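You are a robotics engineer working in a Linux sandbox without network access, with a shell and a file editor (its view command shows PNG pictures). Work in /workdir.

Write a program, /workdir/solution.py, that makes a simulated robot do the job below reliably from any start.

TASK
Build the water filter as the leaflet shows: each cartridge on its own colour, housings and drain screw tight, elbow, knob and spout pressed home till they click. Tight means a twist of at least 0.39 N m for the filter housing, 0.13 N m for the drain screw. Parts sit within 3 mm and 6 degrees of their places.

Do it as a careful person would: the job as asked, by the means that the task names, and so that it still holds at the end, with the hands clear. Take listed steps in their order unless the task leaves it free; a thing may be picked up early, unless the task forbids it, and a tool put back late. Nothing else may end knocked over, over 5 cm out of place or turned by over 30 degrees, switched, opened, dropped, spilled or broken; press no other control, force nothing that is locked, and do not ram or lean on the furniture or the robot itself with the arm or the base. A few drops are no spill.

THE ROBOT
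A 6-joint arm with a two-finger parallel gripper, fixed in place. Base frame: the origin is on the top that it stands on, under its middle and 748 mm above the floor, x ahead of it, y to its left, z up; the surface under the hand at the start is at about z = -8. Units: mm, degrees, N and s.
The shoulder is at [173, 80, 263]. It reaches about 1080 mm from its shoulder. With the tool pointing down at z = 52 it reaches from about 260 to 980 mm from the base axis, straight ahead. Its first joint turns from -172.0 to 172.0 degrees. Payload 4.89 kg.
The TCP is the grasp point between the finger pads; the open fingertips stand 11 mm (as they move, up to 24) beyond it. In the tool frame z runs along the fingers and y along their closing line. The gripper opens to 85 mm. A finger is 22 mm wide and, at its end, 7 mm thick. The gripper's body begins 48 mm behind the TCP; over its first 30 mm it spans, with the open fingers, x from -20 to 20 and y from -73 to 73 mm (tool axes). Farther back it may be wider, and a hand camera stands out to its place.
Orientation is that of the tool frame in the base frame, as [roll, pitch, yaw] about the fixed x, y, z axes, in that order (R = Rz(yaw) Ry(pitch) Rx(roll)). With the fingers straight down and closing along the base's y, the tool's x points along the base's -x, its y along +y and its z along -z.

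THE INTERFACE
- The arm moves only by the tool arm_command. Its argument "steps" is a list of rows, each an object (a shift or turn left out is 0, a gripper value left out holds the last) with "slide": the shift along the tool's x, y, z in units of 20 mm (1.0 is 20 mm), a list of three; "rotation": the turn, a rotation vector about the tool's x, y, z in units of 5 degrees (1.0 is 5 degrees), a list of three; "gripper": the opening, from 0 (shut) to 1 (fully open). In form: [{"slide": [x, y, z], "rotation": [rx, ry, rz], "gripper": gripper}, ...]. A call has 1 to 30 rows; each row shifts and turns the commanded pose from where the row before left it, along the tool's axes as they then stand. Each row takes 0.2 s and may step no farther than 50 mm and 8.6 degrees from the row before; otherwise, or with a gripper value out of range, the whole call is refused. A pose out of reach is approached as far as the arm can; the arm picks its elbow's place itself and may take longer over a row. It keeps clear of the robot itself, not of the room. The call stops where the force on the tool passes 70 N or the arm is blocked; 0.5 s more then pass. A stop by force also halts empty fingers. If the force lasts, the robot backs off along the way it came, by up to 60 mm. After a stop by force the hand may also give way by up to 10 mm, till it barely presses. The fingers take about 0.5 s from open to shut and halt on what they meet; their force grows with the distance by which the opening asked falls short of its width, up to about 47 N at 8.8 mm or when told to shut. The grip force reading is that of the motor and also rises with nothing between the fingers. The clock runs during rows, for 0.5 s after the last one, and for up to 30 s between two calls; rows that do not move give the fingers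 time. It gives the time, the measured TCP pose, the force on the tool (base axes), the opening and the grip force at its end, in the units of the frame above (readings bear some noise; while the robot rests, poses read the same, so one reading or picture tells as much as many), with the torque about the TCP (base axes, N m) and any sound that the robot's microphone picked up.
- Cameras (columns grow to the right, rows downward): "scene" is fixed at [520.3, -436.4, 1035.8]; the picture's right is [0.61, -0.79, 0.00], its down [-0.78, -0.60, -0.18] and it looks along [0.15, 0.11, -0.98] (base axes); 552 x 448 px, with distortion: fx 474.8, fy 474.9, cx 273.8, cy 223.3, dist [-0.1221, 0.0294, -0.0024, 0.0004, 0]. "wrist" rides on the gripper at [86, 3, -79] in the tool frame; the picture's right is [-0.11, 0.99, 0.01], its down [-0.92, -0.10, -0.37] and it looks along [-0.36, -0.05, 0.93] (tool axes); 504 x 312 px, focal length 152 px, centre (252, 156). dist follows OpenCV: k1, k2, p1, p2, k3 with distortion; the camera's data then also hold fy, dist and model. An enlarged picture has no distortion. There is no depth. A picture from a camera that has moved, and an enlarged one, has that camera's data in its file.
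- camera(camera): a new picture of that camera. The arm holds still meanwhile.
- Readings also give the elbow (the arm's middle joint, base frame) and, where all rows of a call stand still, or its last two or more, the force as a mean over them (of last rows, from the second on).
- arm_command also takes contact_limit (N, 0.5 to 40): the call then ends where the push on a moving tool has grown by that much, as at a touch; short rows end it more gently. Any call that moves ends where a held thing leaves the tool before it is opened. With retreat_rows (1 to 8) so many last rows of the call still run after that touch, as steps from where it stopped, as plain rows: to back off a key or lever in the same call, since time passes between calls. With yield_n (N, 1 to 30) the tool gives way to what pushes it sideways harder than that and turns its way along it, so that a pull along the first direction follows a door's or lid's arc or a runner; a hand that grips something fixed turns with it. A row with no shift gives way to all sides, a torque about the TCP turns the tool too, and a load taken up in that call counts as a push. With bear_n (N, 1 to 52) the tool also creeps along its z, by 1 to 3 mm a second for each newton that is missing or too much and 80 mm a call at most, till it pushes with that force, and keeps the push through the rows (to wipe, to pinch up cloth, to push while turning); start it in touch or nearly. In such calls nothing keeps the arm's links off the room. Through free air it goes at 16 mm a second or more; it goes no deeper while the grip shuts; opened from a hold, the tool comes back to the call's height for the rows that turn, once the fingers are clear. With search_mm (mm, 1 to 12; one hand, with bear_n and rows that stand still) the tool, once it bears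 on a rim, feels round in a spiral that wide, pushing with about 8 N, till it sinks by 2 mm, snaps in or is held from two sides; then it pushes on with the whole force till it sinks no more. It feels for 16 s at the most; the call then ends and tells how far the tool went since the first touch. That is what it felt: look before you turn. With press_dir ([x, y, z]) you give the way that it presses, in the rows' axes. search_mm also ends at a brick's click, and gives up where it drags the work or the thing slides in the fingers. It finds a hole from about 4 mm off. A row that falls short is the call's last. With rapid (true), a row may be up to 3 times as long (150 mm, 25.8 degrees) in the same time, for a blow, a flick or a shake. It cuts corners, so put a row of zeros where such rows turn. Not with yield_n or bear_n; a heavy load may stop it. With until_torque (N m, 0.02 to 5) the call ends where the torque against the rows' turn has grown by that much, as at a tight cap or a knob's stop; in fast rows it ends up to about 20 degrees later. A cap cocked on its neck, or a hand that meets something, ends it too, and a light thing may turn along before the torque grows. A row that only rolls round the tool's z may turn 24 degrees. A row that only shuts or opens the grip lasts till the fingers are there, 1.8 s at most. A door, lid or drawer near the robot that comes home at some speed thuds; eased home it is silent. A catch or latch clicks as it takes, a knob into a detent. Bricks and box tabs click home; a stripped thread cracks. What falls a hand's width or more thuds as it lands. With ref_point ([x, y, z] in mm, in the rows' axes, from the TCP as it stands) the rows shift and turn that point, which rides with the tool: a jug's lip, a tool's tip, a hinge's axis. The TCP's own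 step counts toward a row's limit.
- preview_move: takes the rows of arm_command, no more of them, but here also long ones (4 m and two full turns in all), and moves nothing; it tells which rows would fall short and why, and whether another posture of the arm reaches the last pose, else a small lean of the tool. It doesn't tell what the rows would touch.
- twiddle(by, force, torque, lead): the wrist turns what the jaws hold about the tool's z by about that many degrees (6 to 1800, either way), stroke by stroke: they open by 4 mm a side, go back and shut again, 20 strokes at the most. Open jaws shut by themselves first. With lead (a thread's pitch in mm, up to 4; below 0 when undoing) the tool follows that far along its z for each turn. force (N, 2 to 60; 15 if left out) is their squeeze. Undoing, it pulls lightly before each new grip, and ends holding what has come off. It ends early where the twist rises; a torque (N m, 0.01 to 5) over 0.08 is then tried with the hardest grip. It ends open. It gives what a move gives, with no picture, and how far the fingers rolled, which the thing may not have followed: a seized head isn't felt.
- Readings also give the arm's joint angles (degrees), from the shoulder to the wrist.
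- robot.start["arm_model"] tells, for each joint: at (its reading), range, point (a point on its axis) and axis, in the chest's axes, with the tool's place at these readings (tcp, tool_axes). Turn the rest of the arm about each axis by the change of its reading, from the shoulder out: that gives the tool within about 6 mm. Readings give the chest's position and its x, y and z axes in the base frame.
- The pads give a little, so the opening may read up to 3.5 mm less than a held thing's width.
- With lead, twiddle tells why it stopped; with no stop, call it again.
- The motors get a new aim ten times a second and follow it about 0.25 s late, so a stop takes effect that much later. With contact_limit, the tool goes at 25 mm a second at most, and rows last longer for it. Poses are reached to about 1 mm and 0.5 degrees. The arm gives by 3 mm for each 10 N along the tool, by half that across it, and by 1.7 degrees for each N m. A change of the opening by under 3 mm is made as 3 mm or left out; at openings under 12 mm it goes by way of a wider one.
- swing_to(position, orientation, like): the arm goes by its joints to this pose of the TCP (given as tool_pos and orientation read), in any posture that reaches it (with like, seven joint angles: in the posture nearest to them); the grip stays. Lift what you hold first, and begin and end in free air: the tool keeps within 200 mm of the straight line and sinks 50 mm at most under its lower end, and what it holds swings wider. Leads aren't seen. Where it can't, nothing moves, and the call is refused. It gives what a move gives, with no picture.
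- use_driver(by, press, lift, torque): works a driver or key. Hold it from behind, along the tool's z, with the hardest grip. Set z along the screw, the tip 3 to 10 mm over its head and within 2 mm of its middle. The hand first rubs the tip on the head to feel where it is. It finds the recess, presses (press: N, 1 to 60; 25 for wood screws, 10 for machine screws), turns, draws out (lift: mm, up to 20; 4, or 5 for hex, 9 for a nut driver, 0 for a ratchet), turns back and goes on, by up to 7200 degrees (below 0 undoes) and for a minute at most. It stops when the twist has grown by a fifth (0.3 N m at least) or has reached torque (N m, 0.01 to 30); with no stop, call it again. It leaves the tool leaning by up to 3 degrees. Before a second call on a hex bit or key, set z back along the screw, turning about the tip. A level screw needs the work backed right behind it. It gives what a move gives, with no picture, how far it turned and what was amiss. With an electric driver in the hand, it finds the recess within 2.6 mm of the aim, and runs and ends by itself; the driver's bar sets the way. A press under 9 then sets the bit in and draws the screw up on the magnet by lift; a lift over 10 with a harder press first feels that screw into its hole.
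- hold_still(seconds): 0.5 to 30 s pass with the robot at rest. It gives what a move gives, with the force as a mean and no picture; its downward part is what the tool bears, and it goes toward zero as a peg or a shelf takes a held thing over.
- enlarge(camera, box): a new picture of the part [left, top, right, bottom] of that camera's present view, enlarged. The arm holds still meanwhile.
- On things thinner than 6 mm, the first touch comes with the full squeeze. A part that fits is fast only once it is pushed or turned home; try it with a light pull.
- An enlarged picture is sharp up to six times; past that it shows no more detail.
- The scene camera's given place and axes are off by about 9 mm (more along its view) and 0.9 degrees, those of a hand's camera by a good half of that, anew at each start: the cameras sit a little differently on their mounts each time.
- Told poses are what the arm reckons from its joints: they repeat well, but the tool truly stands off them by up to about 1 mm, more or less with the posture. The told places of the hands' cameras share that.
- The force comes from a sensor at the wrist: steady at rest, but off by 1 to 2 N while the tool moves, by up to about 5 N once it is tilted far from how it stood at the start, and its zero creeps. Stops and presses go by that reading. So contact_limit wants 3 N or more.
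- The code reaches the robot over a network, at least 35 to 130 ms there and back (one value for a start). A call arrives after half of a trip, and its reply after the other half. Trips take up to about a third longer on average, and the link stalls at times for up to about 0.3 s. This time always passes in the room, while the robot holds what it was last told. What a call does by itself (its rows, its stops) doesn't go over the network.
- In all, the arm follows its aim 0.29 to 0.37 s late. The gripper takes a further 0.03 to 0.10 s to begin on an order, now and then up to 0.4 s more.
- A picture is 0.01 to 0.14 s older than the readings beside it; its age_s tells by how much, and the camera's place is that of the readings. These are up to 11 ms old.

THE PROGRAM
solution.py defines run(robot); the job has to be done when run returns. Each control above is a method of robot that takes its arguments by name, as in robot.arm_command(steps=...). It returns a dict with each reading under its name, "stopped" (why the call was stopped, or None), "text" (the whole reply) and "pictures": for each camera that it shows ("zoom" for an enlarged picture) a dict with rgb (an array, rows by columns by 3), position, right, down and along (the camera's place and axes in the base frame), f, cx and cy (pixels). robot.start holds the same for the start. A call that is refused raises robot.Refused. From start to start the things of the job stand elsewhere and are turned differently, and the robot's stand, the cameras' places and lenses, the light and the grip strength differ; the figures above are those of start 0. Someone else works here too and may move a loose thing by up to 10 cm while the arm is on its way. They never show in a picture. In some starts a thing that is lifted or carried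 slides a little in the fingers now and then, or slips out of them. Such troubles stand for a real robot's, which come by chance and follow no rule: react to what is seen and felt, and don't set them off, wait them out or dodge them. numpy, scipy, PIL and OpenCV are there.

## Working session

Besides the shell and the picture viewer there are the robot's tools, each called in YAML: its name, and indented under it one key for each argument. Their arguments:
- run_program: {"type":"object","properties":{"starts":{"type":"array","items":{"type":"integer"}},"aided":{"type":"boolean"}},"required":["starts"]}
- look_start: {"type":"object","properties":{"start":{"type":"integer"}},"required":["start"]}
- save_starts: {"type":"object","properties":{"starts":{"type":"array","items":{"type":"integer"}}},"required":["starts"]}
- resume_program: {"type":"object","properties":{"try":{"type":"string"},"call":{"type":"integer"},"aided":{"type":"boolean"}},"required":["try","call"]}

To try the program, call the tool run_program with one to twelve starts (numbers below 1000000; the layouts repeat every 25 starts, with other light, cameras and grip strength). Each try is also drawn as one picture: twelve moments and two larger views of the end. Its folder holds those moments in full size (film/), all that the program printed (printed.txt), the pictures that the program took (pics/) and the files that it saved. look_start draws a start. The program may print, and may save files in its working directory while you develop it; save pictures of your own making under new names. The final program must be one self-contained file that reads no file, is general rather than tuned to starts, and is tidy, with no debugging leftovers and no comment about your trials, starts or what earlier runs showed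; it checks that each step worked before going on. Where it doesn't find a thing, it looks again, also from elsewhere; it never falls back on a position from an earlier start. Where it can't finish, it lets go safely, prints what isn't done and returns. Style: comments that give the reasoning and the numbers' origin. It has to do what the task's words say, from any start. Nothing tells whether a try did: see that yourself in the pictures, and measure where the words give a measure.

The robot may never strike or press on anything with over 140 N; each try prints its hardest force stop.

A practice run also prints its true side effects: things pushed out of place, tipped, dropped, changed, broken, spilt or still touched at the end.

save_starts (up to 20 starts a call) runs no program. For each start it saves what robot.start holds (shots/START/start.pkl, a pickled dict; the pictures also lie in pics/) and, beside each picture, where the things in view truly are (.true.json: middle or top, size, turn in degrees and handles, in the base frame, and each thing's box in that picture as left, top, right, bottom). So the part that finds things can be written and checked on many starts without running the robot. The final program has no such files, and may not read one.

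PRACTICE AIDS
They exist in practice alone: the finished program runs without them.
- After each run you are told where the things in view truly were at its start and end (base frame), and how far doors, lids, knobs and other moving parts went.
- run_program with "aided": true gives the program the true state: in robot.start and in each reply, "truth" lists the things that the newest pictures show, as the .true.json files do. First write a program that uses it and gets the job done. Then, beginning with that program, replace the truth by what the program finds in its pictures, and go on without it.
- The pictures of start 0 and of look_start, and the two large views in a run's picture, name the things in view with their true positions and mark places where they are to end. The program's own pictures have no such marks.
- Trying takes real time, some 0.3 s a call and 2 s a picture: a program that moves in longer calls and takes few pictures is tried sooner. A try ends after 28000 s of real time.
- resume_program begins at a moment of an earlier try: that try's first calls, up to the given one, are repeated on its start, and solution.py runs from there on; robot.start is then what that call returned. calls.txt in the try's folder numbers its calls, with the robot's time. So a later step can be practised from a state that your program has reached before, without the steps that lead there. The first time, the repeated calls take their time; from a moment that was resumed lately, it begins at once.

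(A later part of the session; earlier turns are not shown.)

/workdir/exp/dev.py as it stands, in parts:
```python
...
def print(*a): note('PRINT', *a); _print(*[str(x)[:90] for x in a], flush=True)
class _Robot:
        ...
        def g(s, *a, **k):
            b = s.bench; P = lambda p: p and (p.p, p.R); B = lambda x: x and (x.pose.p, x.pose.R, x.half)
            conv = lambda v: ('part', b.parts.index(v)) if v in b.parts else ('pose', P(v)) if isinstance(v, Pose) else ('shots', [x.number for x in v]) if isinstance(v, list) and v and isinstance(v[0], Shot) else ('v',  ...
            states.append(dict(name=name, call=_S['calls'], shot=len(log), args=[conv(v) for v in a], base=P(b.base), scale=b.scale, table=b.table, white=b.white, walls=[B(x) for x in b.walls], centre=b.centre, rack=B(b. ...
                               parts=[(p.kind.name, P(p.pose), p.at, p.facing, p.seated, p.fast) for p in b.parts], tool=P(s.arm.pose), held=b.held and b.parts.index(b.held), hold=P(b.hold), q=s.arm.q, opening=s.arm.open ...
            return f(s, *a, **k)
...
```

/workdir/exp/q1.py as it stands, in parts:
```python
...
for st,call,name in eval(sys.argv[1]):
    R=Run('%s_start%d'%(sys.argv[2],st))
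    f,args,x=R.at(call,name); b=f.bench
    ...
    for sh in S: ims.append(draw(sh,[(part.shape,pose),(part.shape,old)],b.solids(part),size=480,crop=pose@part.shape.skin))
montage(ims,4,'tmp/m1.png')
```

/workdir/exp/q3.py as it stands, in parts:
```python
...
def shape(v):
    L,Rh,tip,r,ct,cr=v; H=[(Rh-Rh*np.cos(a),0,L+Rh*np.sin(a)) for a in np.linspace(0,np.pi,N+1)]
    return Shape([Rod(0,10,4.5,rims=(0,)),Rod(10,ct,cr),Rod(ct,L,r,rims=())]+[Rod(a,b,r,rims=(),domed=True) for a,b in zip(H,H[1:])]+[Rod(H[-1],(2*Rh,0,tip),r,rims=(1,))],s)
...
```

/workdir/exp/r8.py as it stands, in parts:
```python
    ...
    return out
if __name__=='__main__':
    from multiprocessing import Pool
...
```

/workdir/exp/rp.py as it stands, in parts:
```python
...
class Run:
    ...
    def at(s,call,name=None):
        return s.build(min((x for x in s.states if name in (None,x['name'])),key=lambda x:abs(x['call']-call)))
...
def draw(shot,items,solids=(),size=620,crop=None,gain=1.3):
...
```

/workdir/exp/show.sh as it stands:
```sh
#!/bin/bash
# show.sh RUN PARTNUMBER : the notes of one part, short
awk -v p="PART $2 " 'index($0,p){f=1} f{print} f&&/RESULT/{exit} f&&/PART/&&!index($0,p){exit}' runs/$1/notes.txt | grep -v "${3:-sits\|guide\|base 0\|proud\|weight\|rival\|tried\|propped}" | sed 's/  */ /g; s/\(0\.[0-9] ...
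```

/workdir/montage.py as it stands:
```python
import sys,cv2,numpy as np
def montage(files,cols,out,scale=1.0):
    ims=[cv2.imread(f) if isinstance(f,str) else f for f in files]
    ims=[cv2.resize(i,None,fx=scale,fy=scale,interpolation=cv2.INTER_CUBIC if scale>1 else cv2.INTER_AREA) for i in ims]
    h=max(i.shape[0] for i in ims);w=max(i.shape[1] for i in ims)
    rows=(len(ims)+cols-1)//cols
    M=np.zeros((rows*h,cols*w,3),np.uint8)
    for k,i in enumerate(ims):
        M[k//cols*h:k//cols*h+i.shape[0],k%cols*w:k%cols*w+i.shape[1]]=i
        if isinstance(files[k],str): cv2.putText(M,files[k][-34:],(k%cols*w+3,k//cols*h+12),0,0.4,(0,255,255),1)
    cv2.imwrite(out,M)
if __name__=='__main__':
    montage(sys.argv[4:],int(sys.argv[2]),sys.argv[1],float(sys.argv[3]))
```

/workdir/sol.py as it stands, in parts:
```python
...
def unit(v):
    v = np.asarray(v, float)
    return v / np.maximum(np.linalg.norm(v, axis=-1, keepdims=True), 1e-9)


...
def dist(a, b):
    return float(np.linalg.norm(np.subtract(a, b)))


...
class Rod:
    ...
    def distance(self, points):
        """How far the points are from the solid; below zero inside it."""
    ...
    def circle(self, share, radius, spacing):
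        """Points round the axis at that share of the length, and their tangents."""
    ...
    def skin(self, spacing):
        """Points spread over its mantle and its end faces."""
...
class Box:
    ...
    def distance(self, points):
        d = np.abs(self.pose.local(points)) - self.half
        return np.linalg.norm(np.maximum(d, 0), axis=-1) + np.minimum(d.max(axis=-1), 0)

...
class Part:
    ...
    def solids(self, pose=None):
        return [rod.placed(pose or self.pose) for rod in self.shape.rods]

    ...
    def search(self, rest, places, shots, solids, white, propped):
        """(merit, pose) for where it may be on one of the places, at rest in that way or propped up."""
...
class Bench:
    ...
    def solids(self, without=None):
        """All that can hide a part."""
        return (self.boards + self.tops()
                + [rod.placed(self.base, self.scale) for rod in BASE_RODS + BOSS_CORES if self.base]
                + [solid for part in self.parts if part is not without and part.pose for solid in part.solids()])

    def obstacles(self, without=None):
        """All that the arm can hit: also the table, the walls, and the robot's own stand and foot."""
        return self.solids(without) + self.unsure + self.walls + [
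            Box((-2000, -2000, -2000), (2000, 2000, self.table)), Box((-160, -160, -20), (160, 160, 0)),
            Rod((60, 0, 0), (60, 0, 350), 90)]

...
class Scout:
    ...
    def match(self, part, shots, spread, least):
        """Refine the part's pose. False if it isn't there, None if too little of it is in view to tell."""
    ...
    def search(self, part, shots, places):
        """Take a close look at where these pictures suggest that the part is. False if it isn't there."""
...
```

```bash
cd /workdir && grep -n "PART\|RESULT" runs/031_start235/notes.txt | head -4; exp/show.sh 031_start235 0 "guide\|base 0\|weight\|rival\|tried\|propped" | head -50
```

```text
18:70 #180 PART 0 seal ring 76.0
149:306 #344 RESULT seal ring dropped FAILED 236s TRUE[ 0.6  0.2 -0.7] tilt 23
150:306 #460 PART 1 seal ring 0.0
166:342 #479 RESULT seal ring plain OK 36s TRUE[ 1.3  0.6 -1.2] tilt 0
70 #180 PART 0 seal ring 76.0
70 #180 plan az 150 tilt 0 -> az 150 tilt 0 cost 6 12 [ 747.9 -182.8 43.1]
88 #182 match seal ring 1 0.94 [0.3 0.6 0.7] 0.4 TRUE[0.4 0.7 1.1] tilt 0
97 #186 gripped 6.1 5.4 [ 0.2 -0.1 1.5] 84.4
97 #187 match seal ring 1 0.90 [-0.5 0.6 0.8] 1.0 TRUE[-0.2 0.1 0.3] tilt 1
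98 #188 DROP at row 11 of 16
104 #190 PRINT seal ring: it has slipped out of the jaws
108 #194 match seal ring 1 0.88 [ 0.4 1.7 10.9] 22.7 TRUE[ 0.7 0.1 -1.2] tilt 23
108 #194 sits [-0.3 1.7 -6.2] lean 22.7 yaw 0.0
108 #194 sits [-0.3 1.7 -6.2] lean 22.7 yaw 0.0
108 #194 proud 10.9
117 #200 tamped [-0.3 0.5 -0.3] [-0.3 0. 1.4]
122 #204 match seal ring 1 0.88 [ 0.5 1.1 10.2] 20.8 TRUE[ 0.6 0.4 -0.5] tilt 23
122 #204 sits [-0. 1.2 -6.9] lean 20.8 yaw 0.0
122 #204 sits [-0. 1.2 -6.9] lean 20.8 yaw 0.0
122 #204 proud 10.2
131 #210 tamped [-0.6 -0.4 -0.1] [-1.8 0.8 4.9]
135 #214 match seal ring 1 0.87 [ 0.6 1.5 10.4] 21.5 TRUE[ 0.5 0.4 -0.7] tilt 23
135 #214 sits [-0.1 1.6 -6.7] lean 21.5 yaw 0.0
135 #214 sits [-0.1 1.6 -6.7] lean 21.5 yaw 0.0
135 #214 proud 10.4
145 #220 tamped [-0.3 0.1 0. ] [-1.2 0.1 4.1]
148 #224 match seal ring 1 0.85 [ 0.9 1.4 10.3] 21.2 TRUE[ 0.3 0.2 -0.7] tilt 23
152 #229 match seal ring 2 0.90 [0.5 1.3 9.9] 20.0 TRUE[ 0.5 0.4 -0.3] tilt 23
152 #229 sits [-0.1 1.4 -7.2] lean 20.0 yaw 0.0
152 #229 proud 9.9
164 #235 tamped [ 0.5 0.3 -0.4] [-1.4 0.3 4.4]
168 #239 match seal ring 1 0.90 [ 0.2 1.4 10.3] 22.6 TRUE[ 0.7 0.4 -0.6] tilt 23
168 #239 sits [-0.4 1.4 -6.8] lean 22.6 yaw 0.0
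168 #239 sits [-0.4 1.4 -6.8] lean 22.6 yaw 0.0
168 #239 proud 10.3
177 #245 tamped [ 0.4 0.7 -0.4] [-1.5 0.7 4.8]
181 #249 match seal ring 1 0.88 [ 0.3 1.8 10.7] 22.2 TRUE[ 0.5 -0.1 -1. ] tilt 23
181 #249 sits [-0.4 1.8 -6.4] lean 22.2 yaw 0.0
181 #249 sits [-0.4 1.8 -6.4] lean 22.2 yaw 0.0
181 #249 proud 10.7
191 #255 tamped [ 0.1 0.3 -0.6] [-0.4 0.5 2.6]
194 #259 match seal ring 1 0.89 [ 0.4 2. 10.8] 22.2 TRUE[ 0.5 -0. -1.1] tilt 23
194 #259 sits [-0.5 1.9 -6.3] lean 22.2 yaw 0.0
194 #259 sits [-0.5 1.9 -6.3] lean 22.2 yaw 0.0
194 #259 proud 10.8
204 #265 tamped [-0.4 0.9 -0.4] [-1.9 0.6 4.9]
208 #269 match seal ring 1 0.87 [ 0.3 1.5 10.2] 20.9 TRUE[ 0.8 0.3 -0.5] tilt 23
208 #269 sits [-0.3 1.5 -6.9] lean 20.9 yaw 0.0
208 #269 sits [-0.3 1.5 -6.9] lean 20.9 yaw 0.0
208 #269 proud 10.2
217 #275 tamped [-0.2 0.1 -0.2] [-1.2 0.5 4.6]
221 #279 match seal ring 1 0.90 [ 0.2 1.8 10.5] 22.4 TRUE[ 0.8 0.1 -0.8] tilt 23
221 #279 sits [-0.6 1.7 -6.6] lean 22.4 yaw 0.0
221 #279 sits [-0.6 1.7 -6.6] lean 22.4 yaw 0.0
```

```bash
cd /workdir && for r in 230 233 242; do grep -n "DROP\|PART\|RESULT\|PRINT\|gripped\|in hand\| down" runs/031_start$r/notes.txt | awk '/PART [3]/{exit} {print}' | sed 's/  */ /g; s/stopped in row.*//' | cut -c1-150 | awk '/PART/{b=""} {b=b"\n"$0} /FAILED/{print b}'; done; exp/show.sh 031_start229 1 | grep -v candidate | head -32
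```

```text
67:176 #129 PART 2 seal ring -76.0
70:191 #135 gripped 6.0 5.7 [ 0.3 -1.1 -0.5] 45.4
73:192 #137 DROP at row 2 of 18
74:196 #139 PRINT seal ring: it has slipped out of the jaws
85:239 #166 gripped 0.0 5.7 [ 0. -1.1 0.4] 35.6
86:240 #167 PRINT seal ring: the jaws missed it
94:281 #183 gripped 3.2 5.7 [-0.2 -0.9 4.5] 41.7
98:287 #187 in hand 0.54 0.53 aside 1.4 [-0.2 -0. 1.1] [ 0.3 -4.3 -0.1] TRUE[-6.8 -2.2 5.2] tilt 9 TRUE[-6.9 -2.4 6.3] tilt 9
102:291 #193 down [-0.2 -0.6 -4.3] [ 0. -0.2 0.2] False
114:318 #218 gripped 3.9 5.7 [ 2.2 -3.6 1.3] 42.2
118:325 #222 in hand 0.53 0.82 aside 1.6 [-1.1 0.4 0. ] [-0.9 -2.3 -1. ] TRUE[-2.9 -1.3 3.9] tilt 4 TRUE[-4. -0.9 4.1] tilt 4
122:330 #228 down [ 0.6 -0.2 -3.9] [-0.4 0. -0.2] False
215:493 #343 RESULT seal ring dropped FAILED 317s TRUE[-0.5 -0.6 -0.9] tilt 23

53:163 #244 PART 2 seal ring 76.0
56:179 #250 gripped 5.7 5.4 [ 0.1 -0.2 -0.1] 75.5
59:180 #252 DROP at row 12 of 16
60:186 #254 PRINT seal ring: it has slipped out of the jaws
177:387 #393 RESULT seal ring dropped FAILED 224s TRUE[-0.3 0.1 0.2] tilt 22

90:221 #163 PART 1 seal ring 0.0
93:240 #169 gripped 6.1 5.4 [0.4 0.1 0.2] 44.3
96:242 #171 DROP at row 12 of 16
97:248 #173 PRINT seal ring: it has slipped out of the jaws
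109:274 #188 gripped 6.1 5.4 [ 0.5 -0.1 0. ] 44.4
113:279 #192 in hand 0.74 0.77 aside 1.0 [-0.1 -0.3 1.6] [ 1.2 -1.9 1.3] TRUE[0.9 4.2 2.6] tilt 7 TRUE[1.5 4.8 3.9] tilt 7
117:284 #198 down [-0.3 1.1 -0.8] [ 0.3 -1. 1.2] 
221:473 #321 RESULT seal ring dropped FAILED 252s TRUE[ 0.7 -0. -0.4] tilt 23
169 #132 PART 1 seal ring 0.0
169 #132 plan az 135 tilt 0 -> az 135 tilt 0 cost 5 11 [ 649. -263.5 41.5]
176 #134 match seal ring 1 0.96 [0.3 0.5 0.2] 0.1 TRUE[-1.1 -2. 1.8] tilt 0
185 #138 gripped 6.0 6.0 [ 0.1 -0.1 0.2] 48.1
185 #139 match seal ring 1 0.94 [1.1 0.7 0.1] 0.6 TRUE[-1.3 -1.6 1.7] tilt 1
186 #140 DROP at row 2 of 16
189 #142 HEARD thud
189 #142 PRINT seal ring: it has slipped out of the jaws
199 #149 match seal ring 2 0.20 [ 1.9 -10.4 2.5] 8.1 TRUE[ -60.9 -41.4 -141.7] tilt 180
214 #162 match seal ring 2 0.92 [-0.4 -0.3 -0.4] 0.2 TRUE[-0.8 -0.9 1.6] tilt 180
214 #162 plan az 120 tilt 20 -> az 150 tilt 20 cost 10 13 [ 649. -263.5 41.5]
223 #164 match seal ring 1 0.96 [ 0.2 -0. 0. ] 0.1 TRUE[-1. -0.8 1.6] tilt 180
232 #168 gripped 2.5 6.0 [ 0.2 -0.6 1.6] 43.3
233 #169 PRINT seal ring: the jaws missed it
242 #176 match seal ring 2 0.95 [-0.1 -2.5 -0.7] 0.5 TRUE[-0.9 -1.3 2.3] tilt 180
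242 #176 plan az 151 tilt 20 -> az 150 tilt 20 cost 10 12 [ 649. -263.5 41.5]
250 #178 match seal ring 1 0.96 [-0. 0.5 0.2] 0.1 TRUE[-0.9 -1.8 2.1] tilt 180
259 #182 gripped 0.0 6.0 [ 0.9 -1.7 4.3] 39.5
260 #183 PRINT seal ring: the jaws missed it
269 #190 match seal ring 2 0.96 [ 1.4 0.5 -0.1] 0.8 TRUE[-1.3 -1.3 2.2] tilt 180
269 #190 plan az 93 tilt 20 -> az 150 tilt 20 cost 10 13 [ 649. -263.5 41.5]
278 #192 match seal ring 1 0.97 [-0.1 -0.1 0.4] 0.2 TRUE[-1.2 -1.2 1.8] tilt 180
287 #196 gripped 0.0 6.0 [ 0.4 -0.8 2.8] 40.4
288 #197 PRINT seal ring: the jaws missed it
333 #249 PRINT seal ring: it is nowhere to be seen
365 #254 match seal ring 2 0.96 [-2. -6.3 -0.6] 0.1 TRUE[-1.2 -1.9 2.4] tilt 180
365 #254 plan az 182 tilt 20 -> az 150 tilt 20 cost 10 13 [ 649. -263.5 41.5]
374 #256 match seal ring 1 0.96 [-0.2 0.3 0.3] 0.1 TRUE[-1. -2.2 2.2] tilt 180
382 #260 gripped 0.0 6.0 [ 0.2 -0.8 4. ] 39.6
384 #261 PRINT seal ring: the jaws missed it
393 #268 match seal ring 2 0.96 [-0.1 0. 0.2] 0.5 
393 #268 plan az 211 tilt 20 -> az 135 tilt 20 cost 11 13 [ 649. -263.5 41.5]
```

```bash
cd /workdir && export OMP_NUM_THREADS=1 OPENBLAS_NUM_THREADS=1 && cat exp/q1.py; cat > exp/q2.py <<'EOF'
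"overlay of match calls with wide context: q2.py RUN '[(start,call),...]'"
from rp import *
ims=[]; sol.note=lambda *a:0
for st,call in eval(sys.argv[2]):
    R=Run('%s_start%d'%(sys.argv[1],st)); f,args,x=R.at(call,'match'); p=args[0]; g=p.pose; f.match(*args)
    for sh in args[1][:int(sys.argv[3]) if len(sys.argv)>3 else 1]:
        im=draw(sh,[(p.shape,p.pose)],f.bench.solids(p),size=430); cv2.putText(im,'%d #%d'%(st,call),(4,14),0,.45,(0,255,255)); ims.append(im)
montage(ims,3,'tmp/m1.png')
EOF
for x in "230 9" "238 10" "249 8" "235 13" "233 14"; do set -- $x; exp/show.sh 031_start$1 $2 | grep -B1 "PRINT\|plan" | grep -v "^--" | head -14; echo; done
```

```text
from rp import *
ims=[]
for st,call,name in eval(sys.argv[1]):
    R=Run('%s_start%d'%(sys.argv[2],st))
    f,args,x=R.at(call,name); b=f.bench
    part=args[0] if args else b.held; S=args[1] if name=='match' else [R.shot(x['shot'])]
    old=part.pose if name=='match' else f.arm.pose@b.hold; getattr(f,name)(*args); pose=part.pose
    for sh in S: ims.append(draw(sh,[(part.shape,pose),(part.shape,old)],b.solids(part),size=480,crop=pose@part.shape.skin))
montage(ims,4,'tmp/m1.png')
1380 #1266 PART 9 housing 76.0
1380 #1266 plan az 196 tilt 40 -> az 165 tilt -50 cost 10 13 [ 740.4 -197.1 40.4]
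1400 #1276 DROP at row 20 of 27
1407 #1278 PRINT housing: it has slipped out of the jaws
1420 #1287 match housing 2 0.41 [-8.2 -3.1 -0.6] 9.6 TRUE[ 62.7 88.6 -74.8] tilt 90
1420 #1287 plan az 188 tilt -10 -> az 150 tilt -0 cost 2 5 [ 740.5 -195.5 40.4]
1436 #1293 gripped 0.0 36.2 [ 0. -2.1 0.3] 37.8
1437 #1294 PRINT housing: the jaws missed it
1464 #1315 match housing 2 0.63 [ 0.3 0.2 -0.7] 0.3 TRUE[-0.1 -0.2 0.4] tilt 90
1464 #1315 PRINT housing: no way to grip it
1472 #1320 match housing 2 0.63 [-0. 0.2 -0.1] 0.0 TRUE[-0.1 -0.4 0.5] tilt 90
1472 #1320 PRINT housing: no way to grip it
1480 #1325 match housing 2 0.62 [-0. -0. 0.3] 0.0 TRUE[-0.1 -0.4 0.2] tilt 90
1480 #1325 PRINT housing: no way to grip it

713 #528 PART 10 housing 0.0
713 #528 plan az 220 tilt 40 -> az 180 tilt -50 cost 10 13 [696.7 -66.8 35.4]
730 #538 DROP at row 19 of 27
737 #540 PRINT housing: it has slipped out of the jaws
816 #602 match housing 2 0.62 [-0.3 -0.5 0. ] 0.1 TRUE[ 0.1 -0.3 -0.1] tilt 90
816 #602 plan az 164 tilt 0 -> az 135 tilt 0 cost 5 43 [ 454.8 -260.2 20.2]
834 #612 STOP 
834 #612 PRINT housing: it has slipped out of the jaws
861 #631 match housing 2 0.54 [-0.2 -0.1 0.1] 0.1 TRUE[ 0.7 0. -0.1] tilt 90
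861 #631 PRINT housing: no way to grip it
870 #636 match housing 2 0.60 [0.2 0.4 0.4] 0.4 TRUE[ 0.5 -0.3 -0.5] tilt 90
870 #636 PRINT housing: no way to grip it
877 #641 match housing 2 0.58 [ 0.2 0. -0.1] 0.1 TRUE[ 0.3 -0.3 -0.4] tilt 90
877 #641 PRINT housing: no way to grip it

609 #554 PART 8 white cartridge -76.0
609 #554 plan az 153 tilt 0 -> az 150 tilt 0 cost 1 2 [ 641.8 -214.5 41.6]
626 #563 HEARD thud
628 #564 PRINT white cartridge: it has slipped out of the jaws
658 #584 match white cartridge 2 0.86 [0.2 0.2 0.8] 0.4 TRUE[-0.3 -0. -0.7] tilt 90
658 #584 PRINT white cartridge: no way to grip it
666 #589 match white cartridge 2 0.87 [0. 0. 0.1] 0.1 TRUE[-0.4 -0.1 -0.8] tilt 90
666 #589 PRINT white cartridge: no way to grip it
675 #594 match white cartridge 2 0.79 [ 0. -0.4 0.2] 0.4 TRUE[-0.4 0.3 -1. ] tilt 90
675 #594 PRINT white cartridge: no way to grip it
803 #672 match white cartridge 2 0.19 [-0.6 1.1 -0.1] 0.7 TRUE[ 323.1 -357.7 0.7] tilt 90
803 #672 PRINT white cartridge: it is nowhere to be seen
812 #677 match white cartridge 2 0.77 [-0.4 0. -0.6] 0.7 TRUE[ 0. 0.3 -0.4] tilt 90
812 #677 PRINT white cartridge: no way to grip it

1059 #1803 PART 13 elbow -100.0
1059 #1879 plan az 140 tilt -20 -> az 120 tilt -21 cost 14 89 [ 464.2 -362.1 6.3]
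1096 #1896 match elbow 2 0.82 [-0.9 0.6 -0.1] 0.2 TRUE[ 1.2 -1.1 -0.5] tilt 90
1096 #1970 plan az 210 tilt 40 -> az 135 tilt -50 cost 13 46 [ 553.6 -166.9 29.1]
1122 #1980 HEARD thud
1123 #1981 PRINT elbow: it has slipped out of the jaws
1153 #2004 match elbow 2 0.73 [0.3 0.3 0.5] 0.6 TRUE[-1.6 1. -0.2] tilt 90
1153 #2039 plan az 64 tilt 40 -> az 150 tilt -50 cost 65 103 [ 552.6 -167.4 29.1]
1171 #2045 gripped 16.9 29.7 [0.3 1. 2.3] 86.7
1172 #2046 PRINT elbow: the jaws missed it
1309 #2129 match elbow 2 0.68 [ 2.1 -0.3 -2. ] 20.0 TRUE[-1.9 2.7 3.2] tilt 90
1309 #2129 PRINT elbow: no way to grip it
1317 #2134 match elbow 2 0.66 [0.4 0.5 0.2] 2.7 TRUE[-2.3 2.1 3. ] tilt 90
1317 #2134 PRINT elbow: no way to grip it

1340 #1541 PART 14 knob 38.0
1340 #1541 plan az 138 tilt -10 -> az 68 tilt -10 cost 1 6 [592. -85.8 29.4]
1363 #1550 HEARD thud
1364 #1551 PRINT knob: it has slipped out of the jaws
1402 #1571 match knob 2 0.64 [-0. 0.1 0.5] 1.3 TRUE[-0.1 0.2 0.3] tilt 51
1402 #1571 PRINT knob: no way to grip it
1417 #1576 match knob 2 0.64 [ 0. -0. -0.] 0.1 TRUE[-0.1 0.3 0.3] tilt 51
1417 #1576 PRINT knob: no way to grip it
1432 #1581 match knob 2 0.62 [-0. 0.1 -0. ] 0.1 TRUE[-0.1 0.2 0.4] tilt 51
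1432 #1581 PRINT knob: no way to grip it
1533 #1637 match knob 2 0.12 [ 0.1 0.4 -1.3] 6.9 TRUE[-515. -72. 42.5] tilt 51
1533 #1637 PRINT knob: it is nowhere to be seen
1541 #1643 match knob 2 0.59 [ 0.1 -0.3 0. ] 0.3 TRUE[-0.2 0.4 0.3] tilt 51
1541 #1643 PRINT knob: no way to grip it
```

```bash
cd /workdir && export OMP_NUM_THREADS=1 OPENBLAS_NUM_THREADS=1 && for x in "235 15" "238 15" "249 15"; do set -- $x; exp/show.sh 031_start$1 $2 | grep -B1 "PRINT\|plan" | grep -v "^--" | sed -n 3,12p; echo; done; cat > exp/top.py <<'EOF'
"plan view of the bench at a call: top.py RUN '[(start,call),...]'"
from rp import *
ims=[]; sol.note=lambda *a:0
def top(f,p,label,half=200,k=1.0):
    b=f.bench; c=p.middle; g=np.stack(np.meshgrid(np.arange(-half,half,1/k),np.arange(half,-half,-1/k)),-1); n=len(g); im=np.full((n,n,3),235,'u1')
    for z in (3,10,20,35,45,60,100,140):
        P=np.c_[g.reshape(-1,2)+c[:2],np.full(n*n,b.table+z)]
        for s in b.obstacles(p):
            if dist(s.middle,c)<s.reach+1.5*half and s.distance(P[::37]).min()<15: im[(s.distance(P)<0).reshape(n,n)]=int(210-1.3*z)
    for q in p.pose@np.concatenate([r.skin(1.5) for r in p.shape.rods]): cv2.circle(im,(int((q[0]-c[0]+half)*k),int((half-q[1]+c[1])*k)),1,(0,0,220),-1)
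    cv2.arrowedLine(im,(n//2,n//2),tuple((n//2-unit(c[:2])*(150,-150)).astype(int)),(200,100,0),1,tipLength=.05)
    cv2.putText(im,'%s %s z%.0f'%(label,p.kind.name,c[2]-b.table),(4,14),0,.45,(0,120,0)); return im
if __name__=='__main__':
  for st,call in eval(sys.argv[2]):
    R=Run('%s_start%d'%(sys.argv[1],st)); f,args,x=R.at(call,'install'); ims.append(top(f,args[0],'%d #%d'%(st,x['call'])))
  montage(ims,4,'tmp/m1.png')
EOF
grep "spout: no way\|spout: it is not" runs/031_start2{35,38,49}/notes.txt | cut -c1-70 | awk -F: '!s[$1]++'
```

```text
1583 #2295 HEARD thud
1585 #2296 PRINT spout: it has slipped out of the jaws
1643 #2317 match spout 2 0.73 [ 0.3 0. -0.6] 0.3 
1643 #2317 PRINT spout: no way to grip it
1651 #2323 match spout 2 0.71 [-0.2 0.3 0.3] 0.3 
1651 #2323 PRINT spout: no way to grip it
1659 #2329 match spout 2 0.74 [-0. 0.1 -0.1] 0.1 
1659 #2329 PRINT spout: no way to grip it
1831 #2436 match spout 2 0.07 [ 2.2 0.3 -1.1] 1.9 
1831 #2436 PRINT spout: it is nowhere to be seen

1510 #1276 HEARD thud
1512 #1277 PRINT spout: it has slipped out of the jaws
1658 #1372 match spout 2 0.29 [ 1.2 2.2 -3.1] 0.1 
1658 #1372 PRINT spout: it is nowhere to be seen
1726 #1408 match spout 2 0.42 [ 0.1 -0.2 -1.8] 1.9 
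1726 #1408 PRINT spout: no way to grip it
1878 #1506 match spout 2 0.24 [0.5 0.4 1.5] 3.6 
1878 #1506 PRINT spout: it is nowhere to be seen
1887 #1511 match spout 2 0.44 [-0. -0.3 -0.8] 0.8 
1887 #1511 PRINT spout: no way to grip it

1534 #1231 HEARD thud
1535 #1232 PRINT spout: it has slipped out of the jaws
1623 #1269 match spout 2 0.71 [-0.4 -0.2 0.4] 0.2 
1623 #1269 plan az 136 tilt -20 -> az 120 tilt -27 cost 44 123 [ 356.4 -376.6 5.7]
1656 #1289 match spout 2 0.57 [-0.1 -0.5 -0.5] 3.1 
1656 #1289 plan az 120 tilt 50 -> az 240 tilt -43 cost 15 48 [ 706.1 -423. 31.8]
1664 #1292 match spout 1 0.35 [ 0.2 0.3 -0.1] 0.3 
1664 #1292 PRINT spout: it is not where it was
1672 #1299 match spout 2 0.51 [-0.2 -0.4 0.9] 0.4 
1672 #1299 plan az 120 tilt 50 -> az 255 tilt -43 cost 15 46 [ 706.1 -423. 31.8]

runs/031_start235/notes.txt:1643 #2317 PRINT spout: no way to grip it
runs/031_start238/notes.txt:1726 #1408 PRINT spout: no way to grip it
runs/031_start249/notes.txt:1664 #1292 PRINT spout: it is not where it
```

```bash
cd /workdir && export OMP_NUM_THREADS=1 OPENBLAS_NUM_THREADS=1 && rm -f tmp/m1.png; python3 exp/top.py 031 "[(229,53384),(229,53768),(230,1315),(238,631),(249,584),(235,2004),(235,2129),(233,1571),(235,2317),(238,1408),(249,1269),(232,2300)]"; cp tmp/m1.png tmp/m2.png; python3 exp/q2.py 031 "[(229,53743),(229,53748),(229,53768),(230,1315),(238,631),(249,584),(235,2134),(233,1571),(235,2317),(238,1408),(249,1292),(230,1287)]"
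```

```text
(no output)
```

View /workdir/tmp/m2.png

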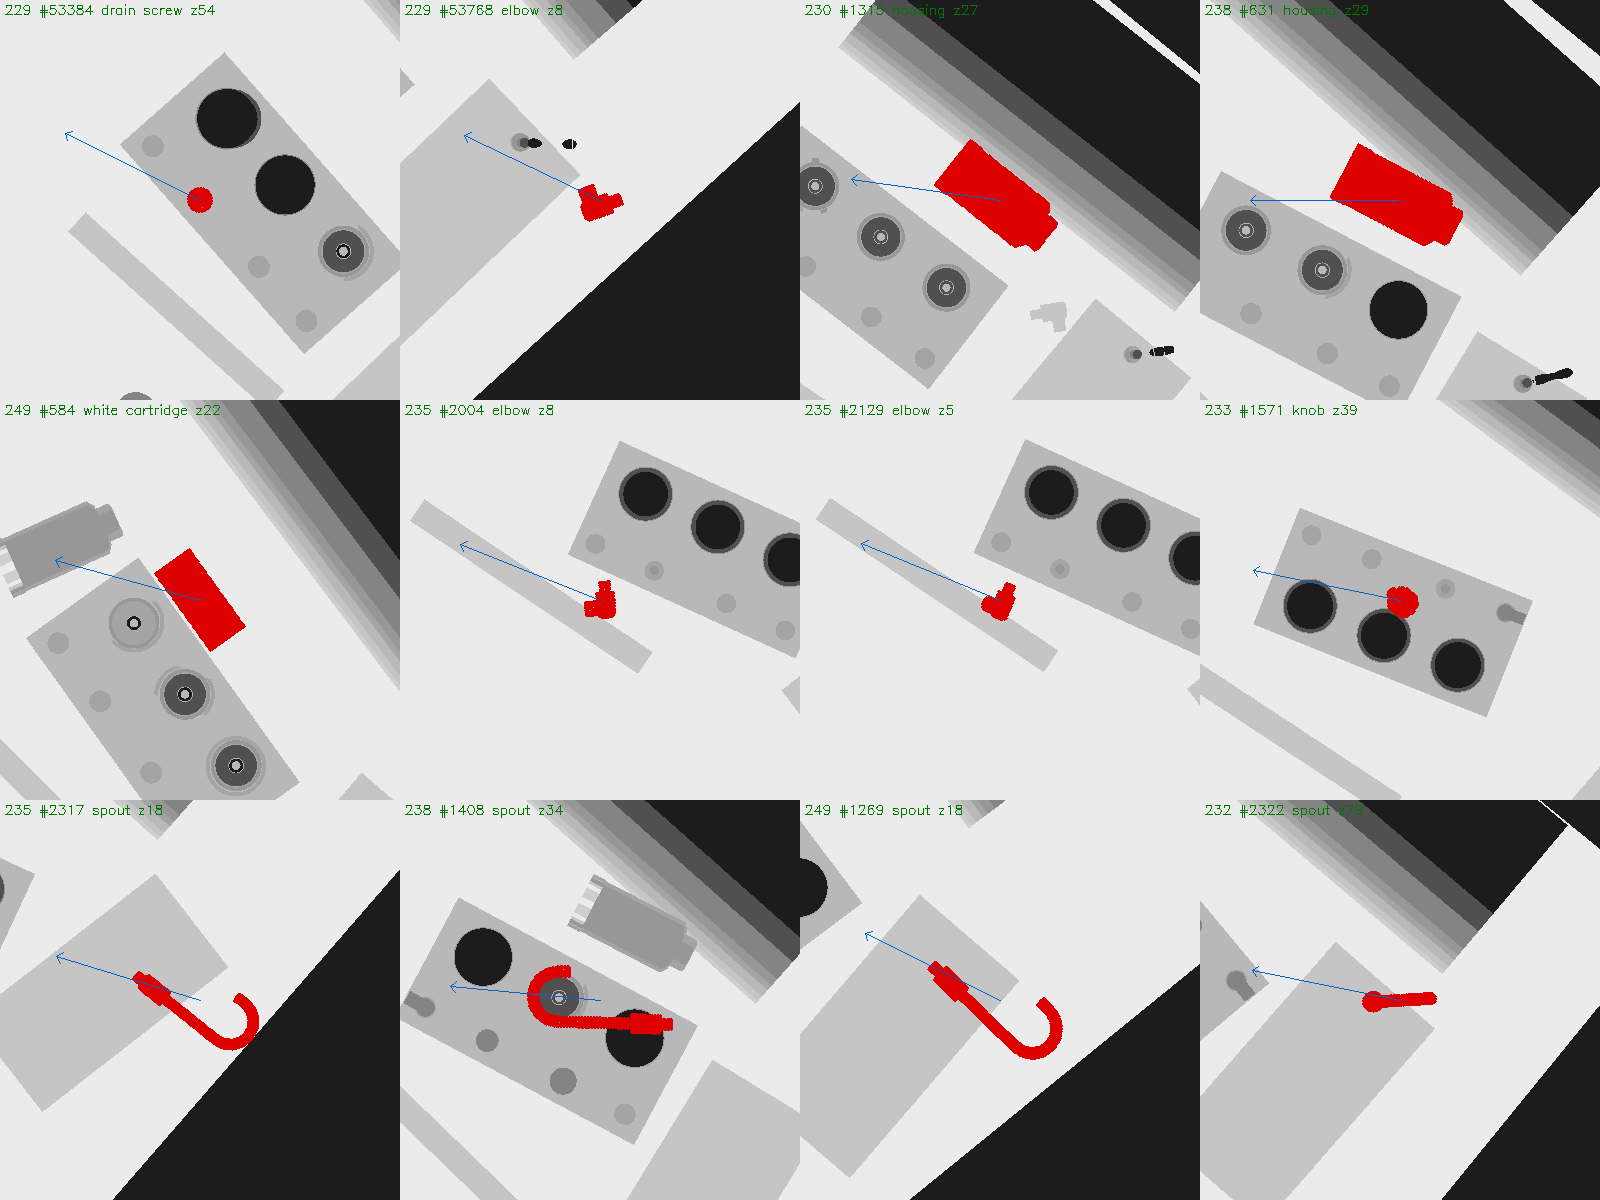

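View /workdir/tmp/m1.png

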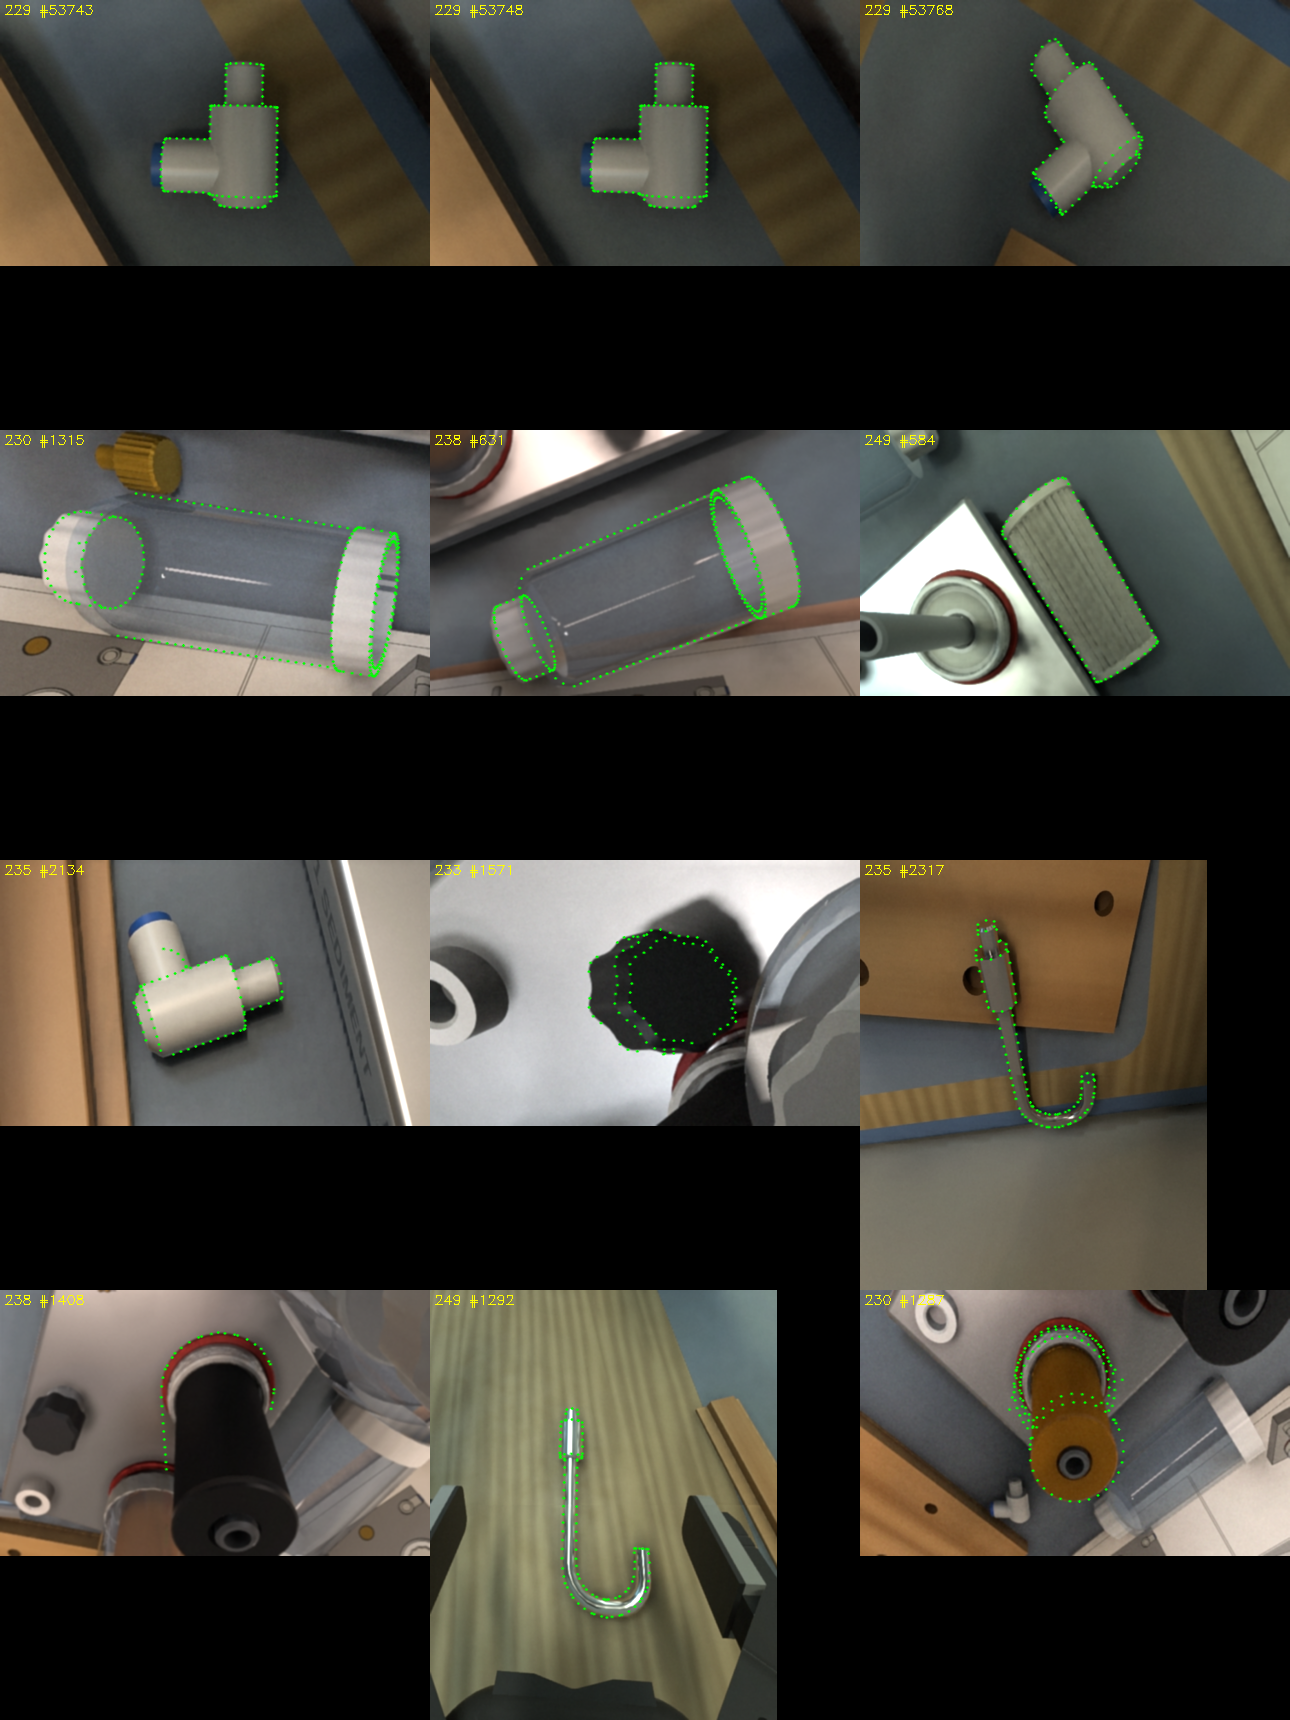

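```bash
cd /workdir && cat > exp/s2.py <<'EOF'
import re,glob,sys,numpy as np,collections
D=collections.defaultdict(list)
for f in sum([glob.glob('runs/%s*/notes.txt'%g) for g in sys.argv[1:]],[]):
    prev=''
    for l in open(f):
        m=re.search(r'#(\d+)   match (\D+) (\d) (\S+) \[([^\]]*)\] (\S+) TRUE\[([^\]]*)\]',l)
        if m:
            e=np.linalg.norm(np.array(m.group(7).split(),float)); k=m.group(2).split()[-1]
            if e<5 or e>14: D[(k,'grip' if 'gripped' in prev else m.group(3),e<5)].append(float(m.group(4)))
        if 'rival' not in l: prev=l
for k in sorted(D):
    v=np.sort(D[k]); print(k,len(v),v[:9] if k[2] else v[::-1][:9])
EOF
python3 exp/s2.py 030 031; exp/show.sh 031_start242 6 | grep -v candid | head -30;  exp/show.sh 031_start230 4 | grep -v "xx" | head -5
```

```text
('cartridge', '1', np.False_) 9 [0.47 0.39 0.37 0.31 0.29 0.28 0.26 0.24 0.16]
('cartridge', '1', np.True_) 98 [0.58 0.62 0.68 0.69 0.69 0.7  0.71 0.71 0.71]
('cartridge', '2', np.False_) 34 [0.53 0.51 0.49 0.45 0.4  0.4  0.35 0.33 0.3 ]
('cartridge', '2', np.True_) 20 [0.11 0.6  0.63 0.69 0.69 0.72 0.72 0.74 0.77]
('cartridge', 'grip', np.True_) 54 [0.7  0.73 0.75 0.75 0.75 0.76 0.77 0.78 0.78]
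('elbow', '1', np.False_) 5 [0.33 0.33 0.2  0.18 0.1 ]
('elbow', '1', np.True_) 88 [0.63 0.67 0.67 0.69 0.69 0.7  0.7  0.7  0.7 ]
('elbow', '2', np.False_) 46 [0.44 0.37 0.35 0.34 0.34 0.33 0.33 0.32 0.31]
('elbow', '2', np.True_) 50 [0.65 0.66 0.67 0.68 0.68 0.69 0.69 0.7  0.7 ]
('elbow', 'grip', np.True_) 42 [0.45 0.62 0.66 0.66 0.66 0.67 0.67 0.68 0.69]
('housing', '1', np.False_) 25 [0.62 0.43 0.43 0.43 0.43 0.41 0.36 0.36 0.33]
('housing', '1', np.True_) 123 [0.46 0.48 0.48 0.49 0.49 0.49 0.49 0.49 0.5 ]
('housing', '2', np.False_) 59 [0.55 0.54 0.5  0.48 0.48 0.47 0.47 0.45 0.45]
('housing', '2', np.True_) 39 [0.51 0.52 0.52 0.54 0.54 0.54 0.55 0.56 0.56]
('housing', 'grip', np.False_) 1 [0.48]
('housing', 'grip', np.True_) 61 [0.4  0.41 0.44 0.45 0.45 0.47 0.49 0.49 0.5 ]
('knob', '1', np.False_) 3 [0.31 0.25 0.2 ]
('knob', '1', np.True_) 52 [0.49 0.53 0.55 0.58 0.58 0.6  0.62 0.62 0.63]
('knob', '2', np.False_) 67 [0.41 0.4  0.4  0.37 0.37 0.34 0.34 0.33 0.33]
('knob', '2', np.True_) 20 [0.48 0.56 0.57 0.57 0.58 0.59 0.59 0.59 0.59]
('knob', 'grip', np.True_) 23 [0.44 0.49 0.5  0.53 0.54 0.56 0.56 0.56 0.57]
('ring', '1', np.False_) 8 [0.52 0.52 0.51 0.51 0.48 0.46 0.42 0.32]
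('ring', '1', np.True_) 162 [0.68 0.8  0.83 0.83 0.83 0.84 0.84 0.84 0.84]
('ring', '2', np.False_) 17 [0.81 0.66 0.62 0.61 0.61 0.6  0.58 0.47 0.43]
('ring', '2', np.True_) 32 [0.83 0.85 0.87 0.88 0.89 0.89 0.89 0.9  0.9 ]
('ring', 'grip', np.True_) 60 [0.61 0.69 0.76 0.77 0.83 0.87 0.87 0.89 0.9 ]
('screw', '1', np.False_) 1 [0.5]
('screw', '1', np.True_) 51 [0.55 0.6  0.6  0.62 0.65 0.68 0.69 0.69 0.7 ]
('screw', '2', np.False_) 5 [0.27 0.26 0.21 0.21 0.21]
('screw', '2', np.True_) 10 [0.61 0.63 0.64 0.65 0.66 0.68 0.68 0.7  0.8 ]
('screw', 'grip', np.True_) 26 [0.52 0.54 0.56 0.56 0.59 0.6  0.6  0.61 0.61]
('spout', '1', np.True_) 5 [0.65 0.66 0.69 0.69 0.79]
('spout', 'grip', np.True_) 3 [0.7  0.76 0.77]
('tube', '1', np.False_) 6 [0.72 0.44 0.3  0.3  0.21 0.14]
('tube', '1', np.True_) 100 [0.45 0.48 0.48 0.49 0.52 0.54 0.55 0.56 0.56]
('tube', '2', np.False_) 52 [0.67 0.65 0.64 0.62 0.53 0.49 0.47 0.42 0.41]
('tube', '2', np.True_) 13 [0.5  0.58 0.59 0.61 0.62 0.62 0.64 0.65 0.67]
('tube', 'grip', np.False_) 1 [0.48]
('tube', 'grip', np.True_) 55 [0.45 0.45 0.46 0.46 0.47 0.48 0.49 0.49 0.51]
740 #643 PART 6 white cartridge -76.0
740 #654 plan az 162 tilt 0 -> az 135 tilt -0 cost 1 2 [ 634.2 -333.4 33.7]
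747 #656 match white cartridge 1 0.72 [-0.1 -0.5 0.2] 0.3 TRUE[1. 0.4 0.2] tilt 0
754 #660 gripped 38.3 37.5 [ 0.3 -0.2 -0.3] 45.8
754 #661 match white cartridge 1 0.91 [-0. 0.3 0.4] 0.5 TRUE[ 1. 0.2 -0.1] tilt 0
756 #662 DROP at row 6 of 16
759 #663 HEARD thud
760 #664 PRINT white cartridge: it has slipped out of the jaws
763 #666 slow way out
771 #671 match white cartridge 2 0.27 [ 9.2 3.2 -1.2] 8.3 TRUE[ -72.1 199.9 -173.5] tilt 90
801 #681 match white cartridge 2 0.28 [ 0.9 -0.9 -0. ] 0.6 TRUE[-100.7 363.8 -53. ] tilt 90
807 #685 match white cartridge 2 0.40 [-12.5 -0.6 0.9] 13.1 TRUE[-40.1 314.3 -61.1] tilt 90
807 #685 plan az 142 tilt 0 -> az 135 tilt -6 cost 1 3 [ 634.2 -333.4 33.7]
815 #687 match white cartridge 1 0.39 [ 5.8 -16.2 0. ] 3.4 TRUE[-45.9 330.5 -61.1] tilt 90
815 #687 PRINT white cartridge: it is not where it was
822 #692 match white cartridge 2 0.29 [ 0.1 1.2 -0.3] 2.1 TRUE[-40.3 313.1 -60.8] tilt 90
852 #703 match white cartridge 2 0.33 [20.7 -6.6 1.8] 8.9 TRUE[ 5.8 261.3 -56.9] tilt 90
858 #707 match white cartridge 2 0.45 [10.3 10.2 1.9] 10.6 TRUE[-47.4 314.1 -63.7] tilt 90
858 #707 plan az 134 tilt 0 -> az 135 tilt 2 cost 1 3 [ 634.2 -333.4 33.7]
867 #709 match white cartridge 1 0.29 [ 5.3 -11.5 0. ] 0.2 TRUE[-52.7 325.6 -63.7] tilt 90
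867 #709 PRINT white cartridge: it is not where it was
874 #714 match white cartridge 2 0.53 [-7. 3.8 -0.7] 8.7 TRUE[-40.4 310.2 -63.1] tilt 90
874 #714 plan az 135 tilt 0 -> az 135 tilt 7 cost 1 2 [ 634.2 -333.4 33.7]
880 #716 match white cartridge 1 0.37 [-12.5 7.7 -0. ] 1.3 TRUE[-27.9 302.5 -63. ] tilt 90
880 #716 PRINT white cartridge: it is not where it was
912 #727 match white cartridge 2 0.49 [ 6.7 -2.4 -0.6] 10.2 TRUE[ -0.1 267. -50.5] tilt 90
912 #727 plan az 141 tilt 0 -> az 135 tilt -8 cost 1 2 [ 634.2 -333.4 33.7]
918 #729 match white cartridge 1 0.47 [ 2.1 -10.9 -0. ] 0.9 TRUE[ -2.3 278. -50.5] tilt 90
918 #729 PRINT white cartridge: it has shifted
925 #734 match white cartridge 2 0.28 [ 7.9 20. 0.3] 9.5 TRUE[-10.2 257.9 -50.7] tilt 90
626 #513 PART 4 core tube 0.0
626 #513 plan az 150 tilt -10 -> az 150 tilt -10 cost 1 2 [ 675.1 -146.1 26.5]
632 #515 match core tube 1 0.62 [0.8 0.2 0.1] 0.0 TRUE[-0.4 -0.5 -0. ] tilt 0
639 #519 gripped 13.6 13.3 [-0.4 -1.5 0.8] 47.3
639 #520 match core tube 1 0.61 [ 1.3 -0.7 0.1] 0.4 TRUE[-1.8 0.2 -0.1] tilt 0
```

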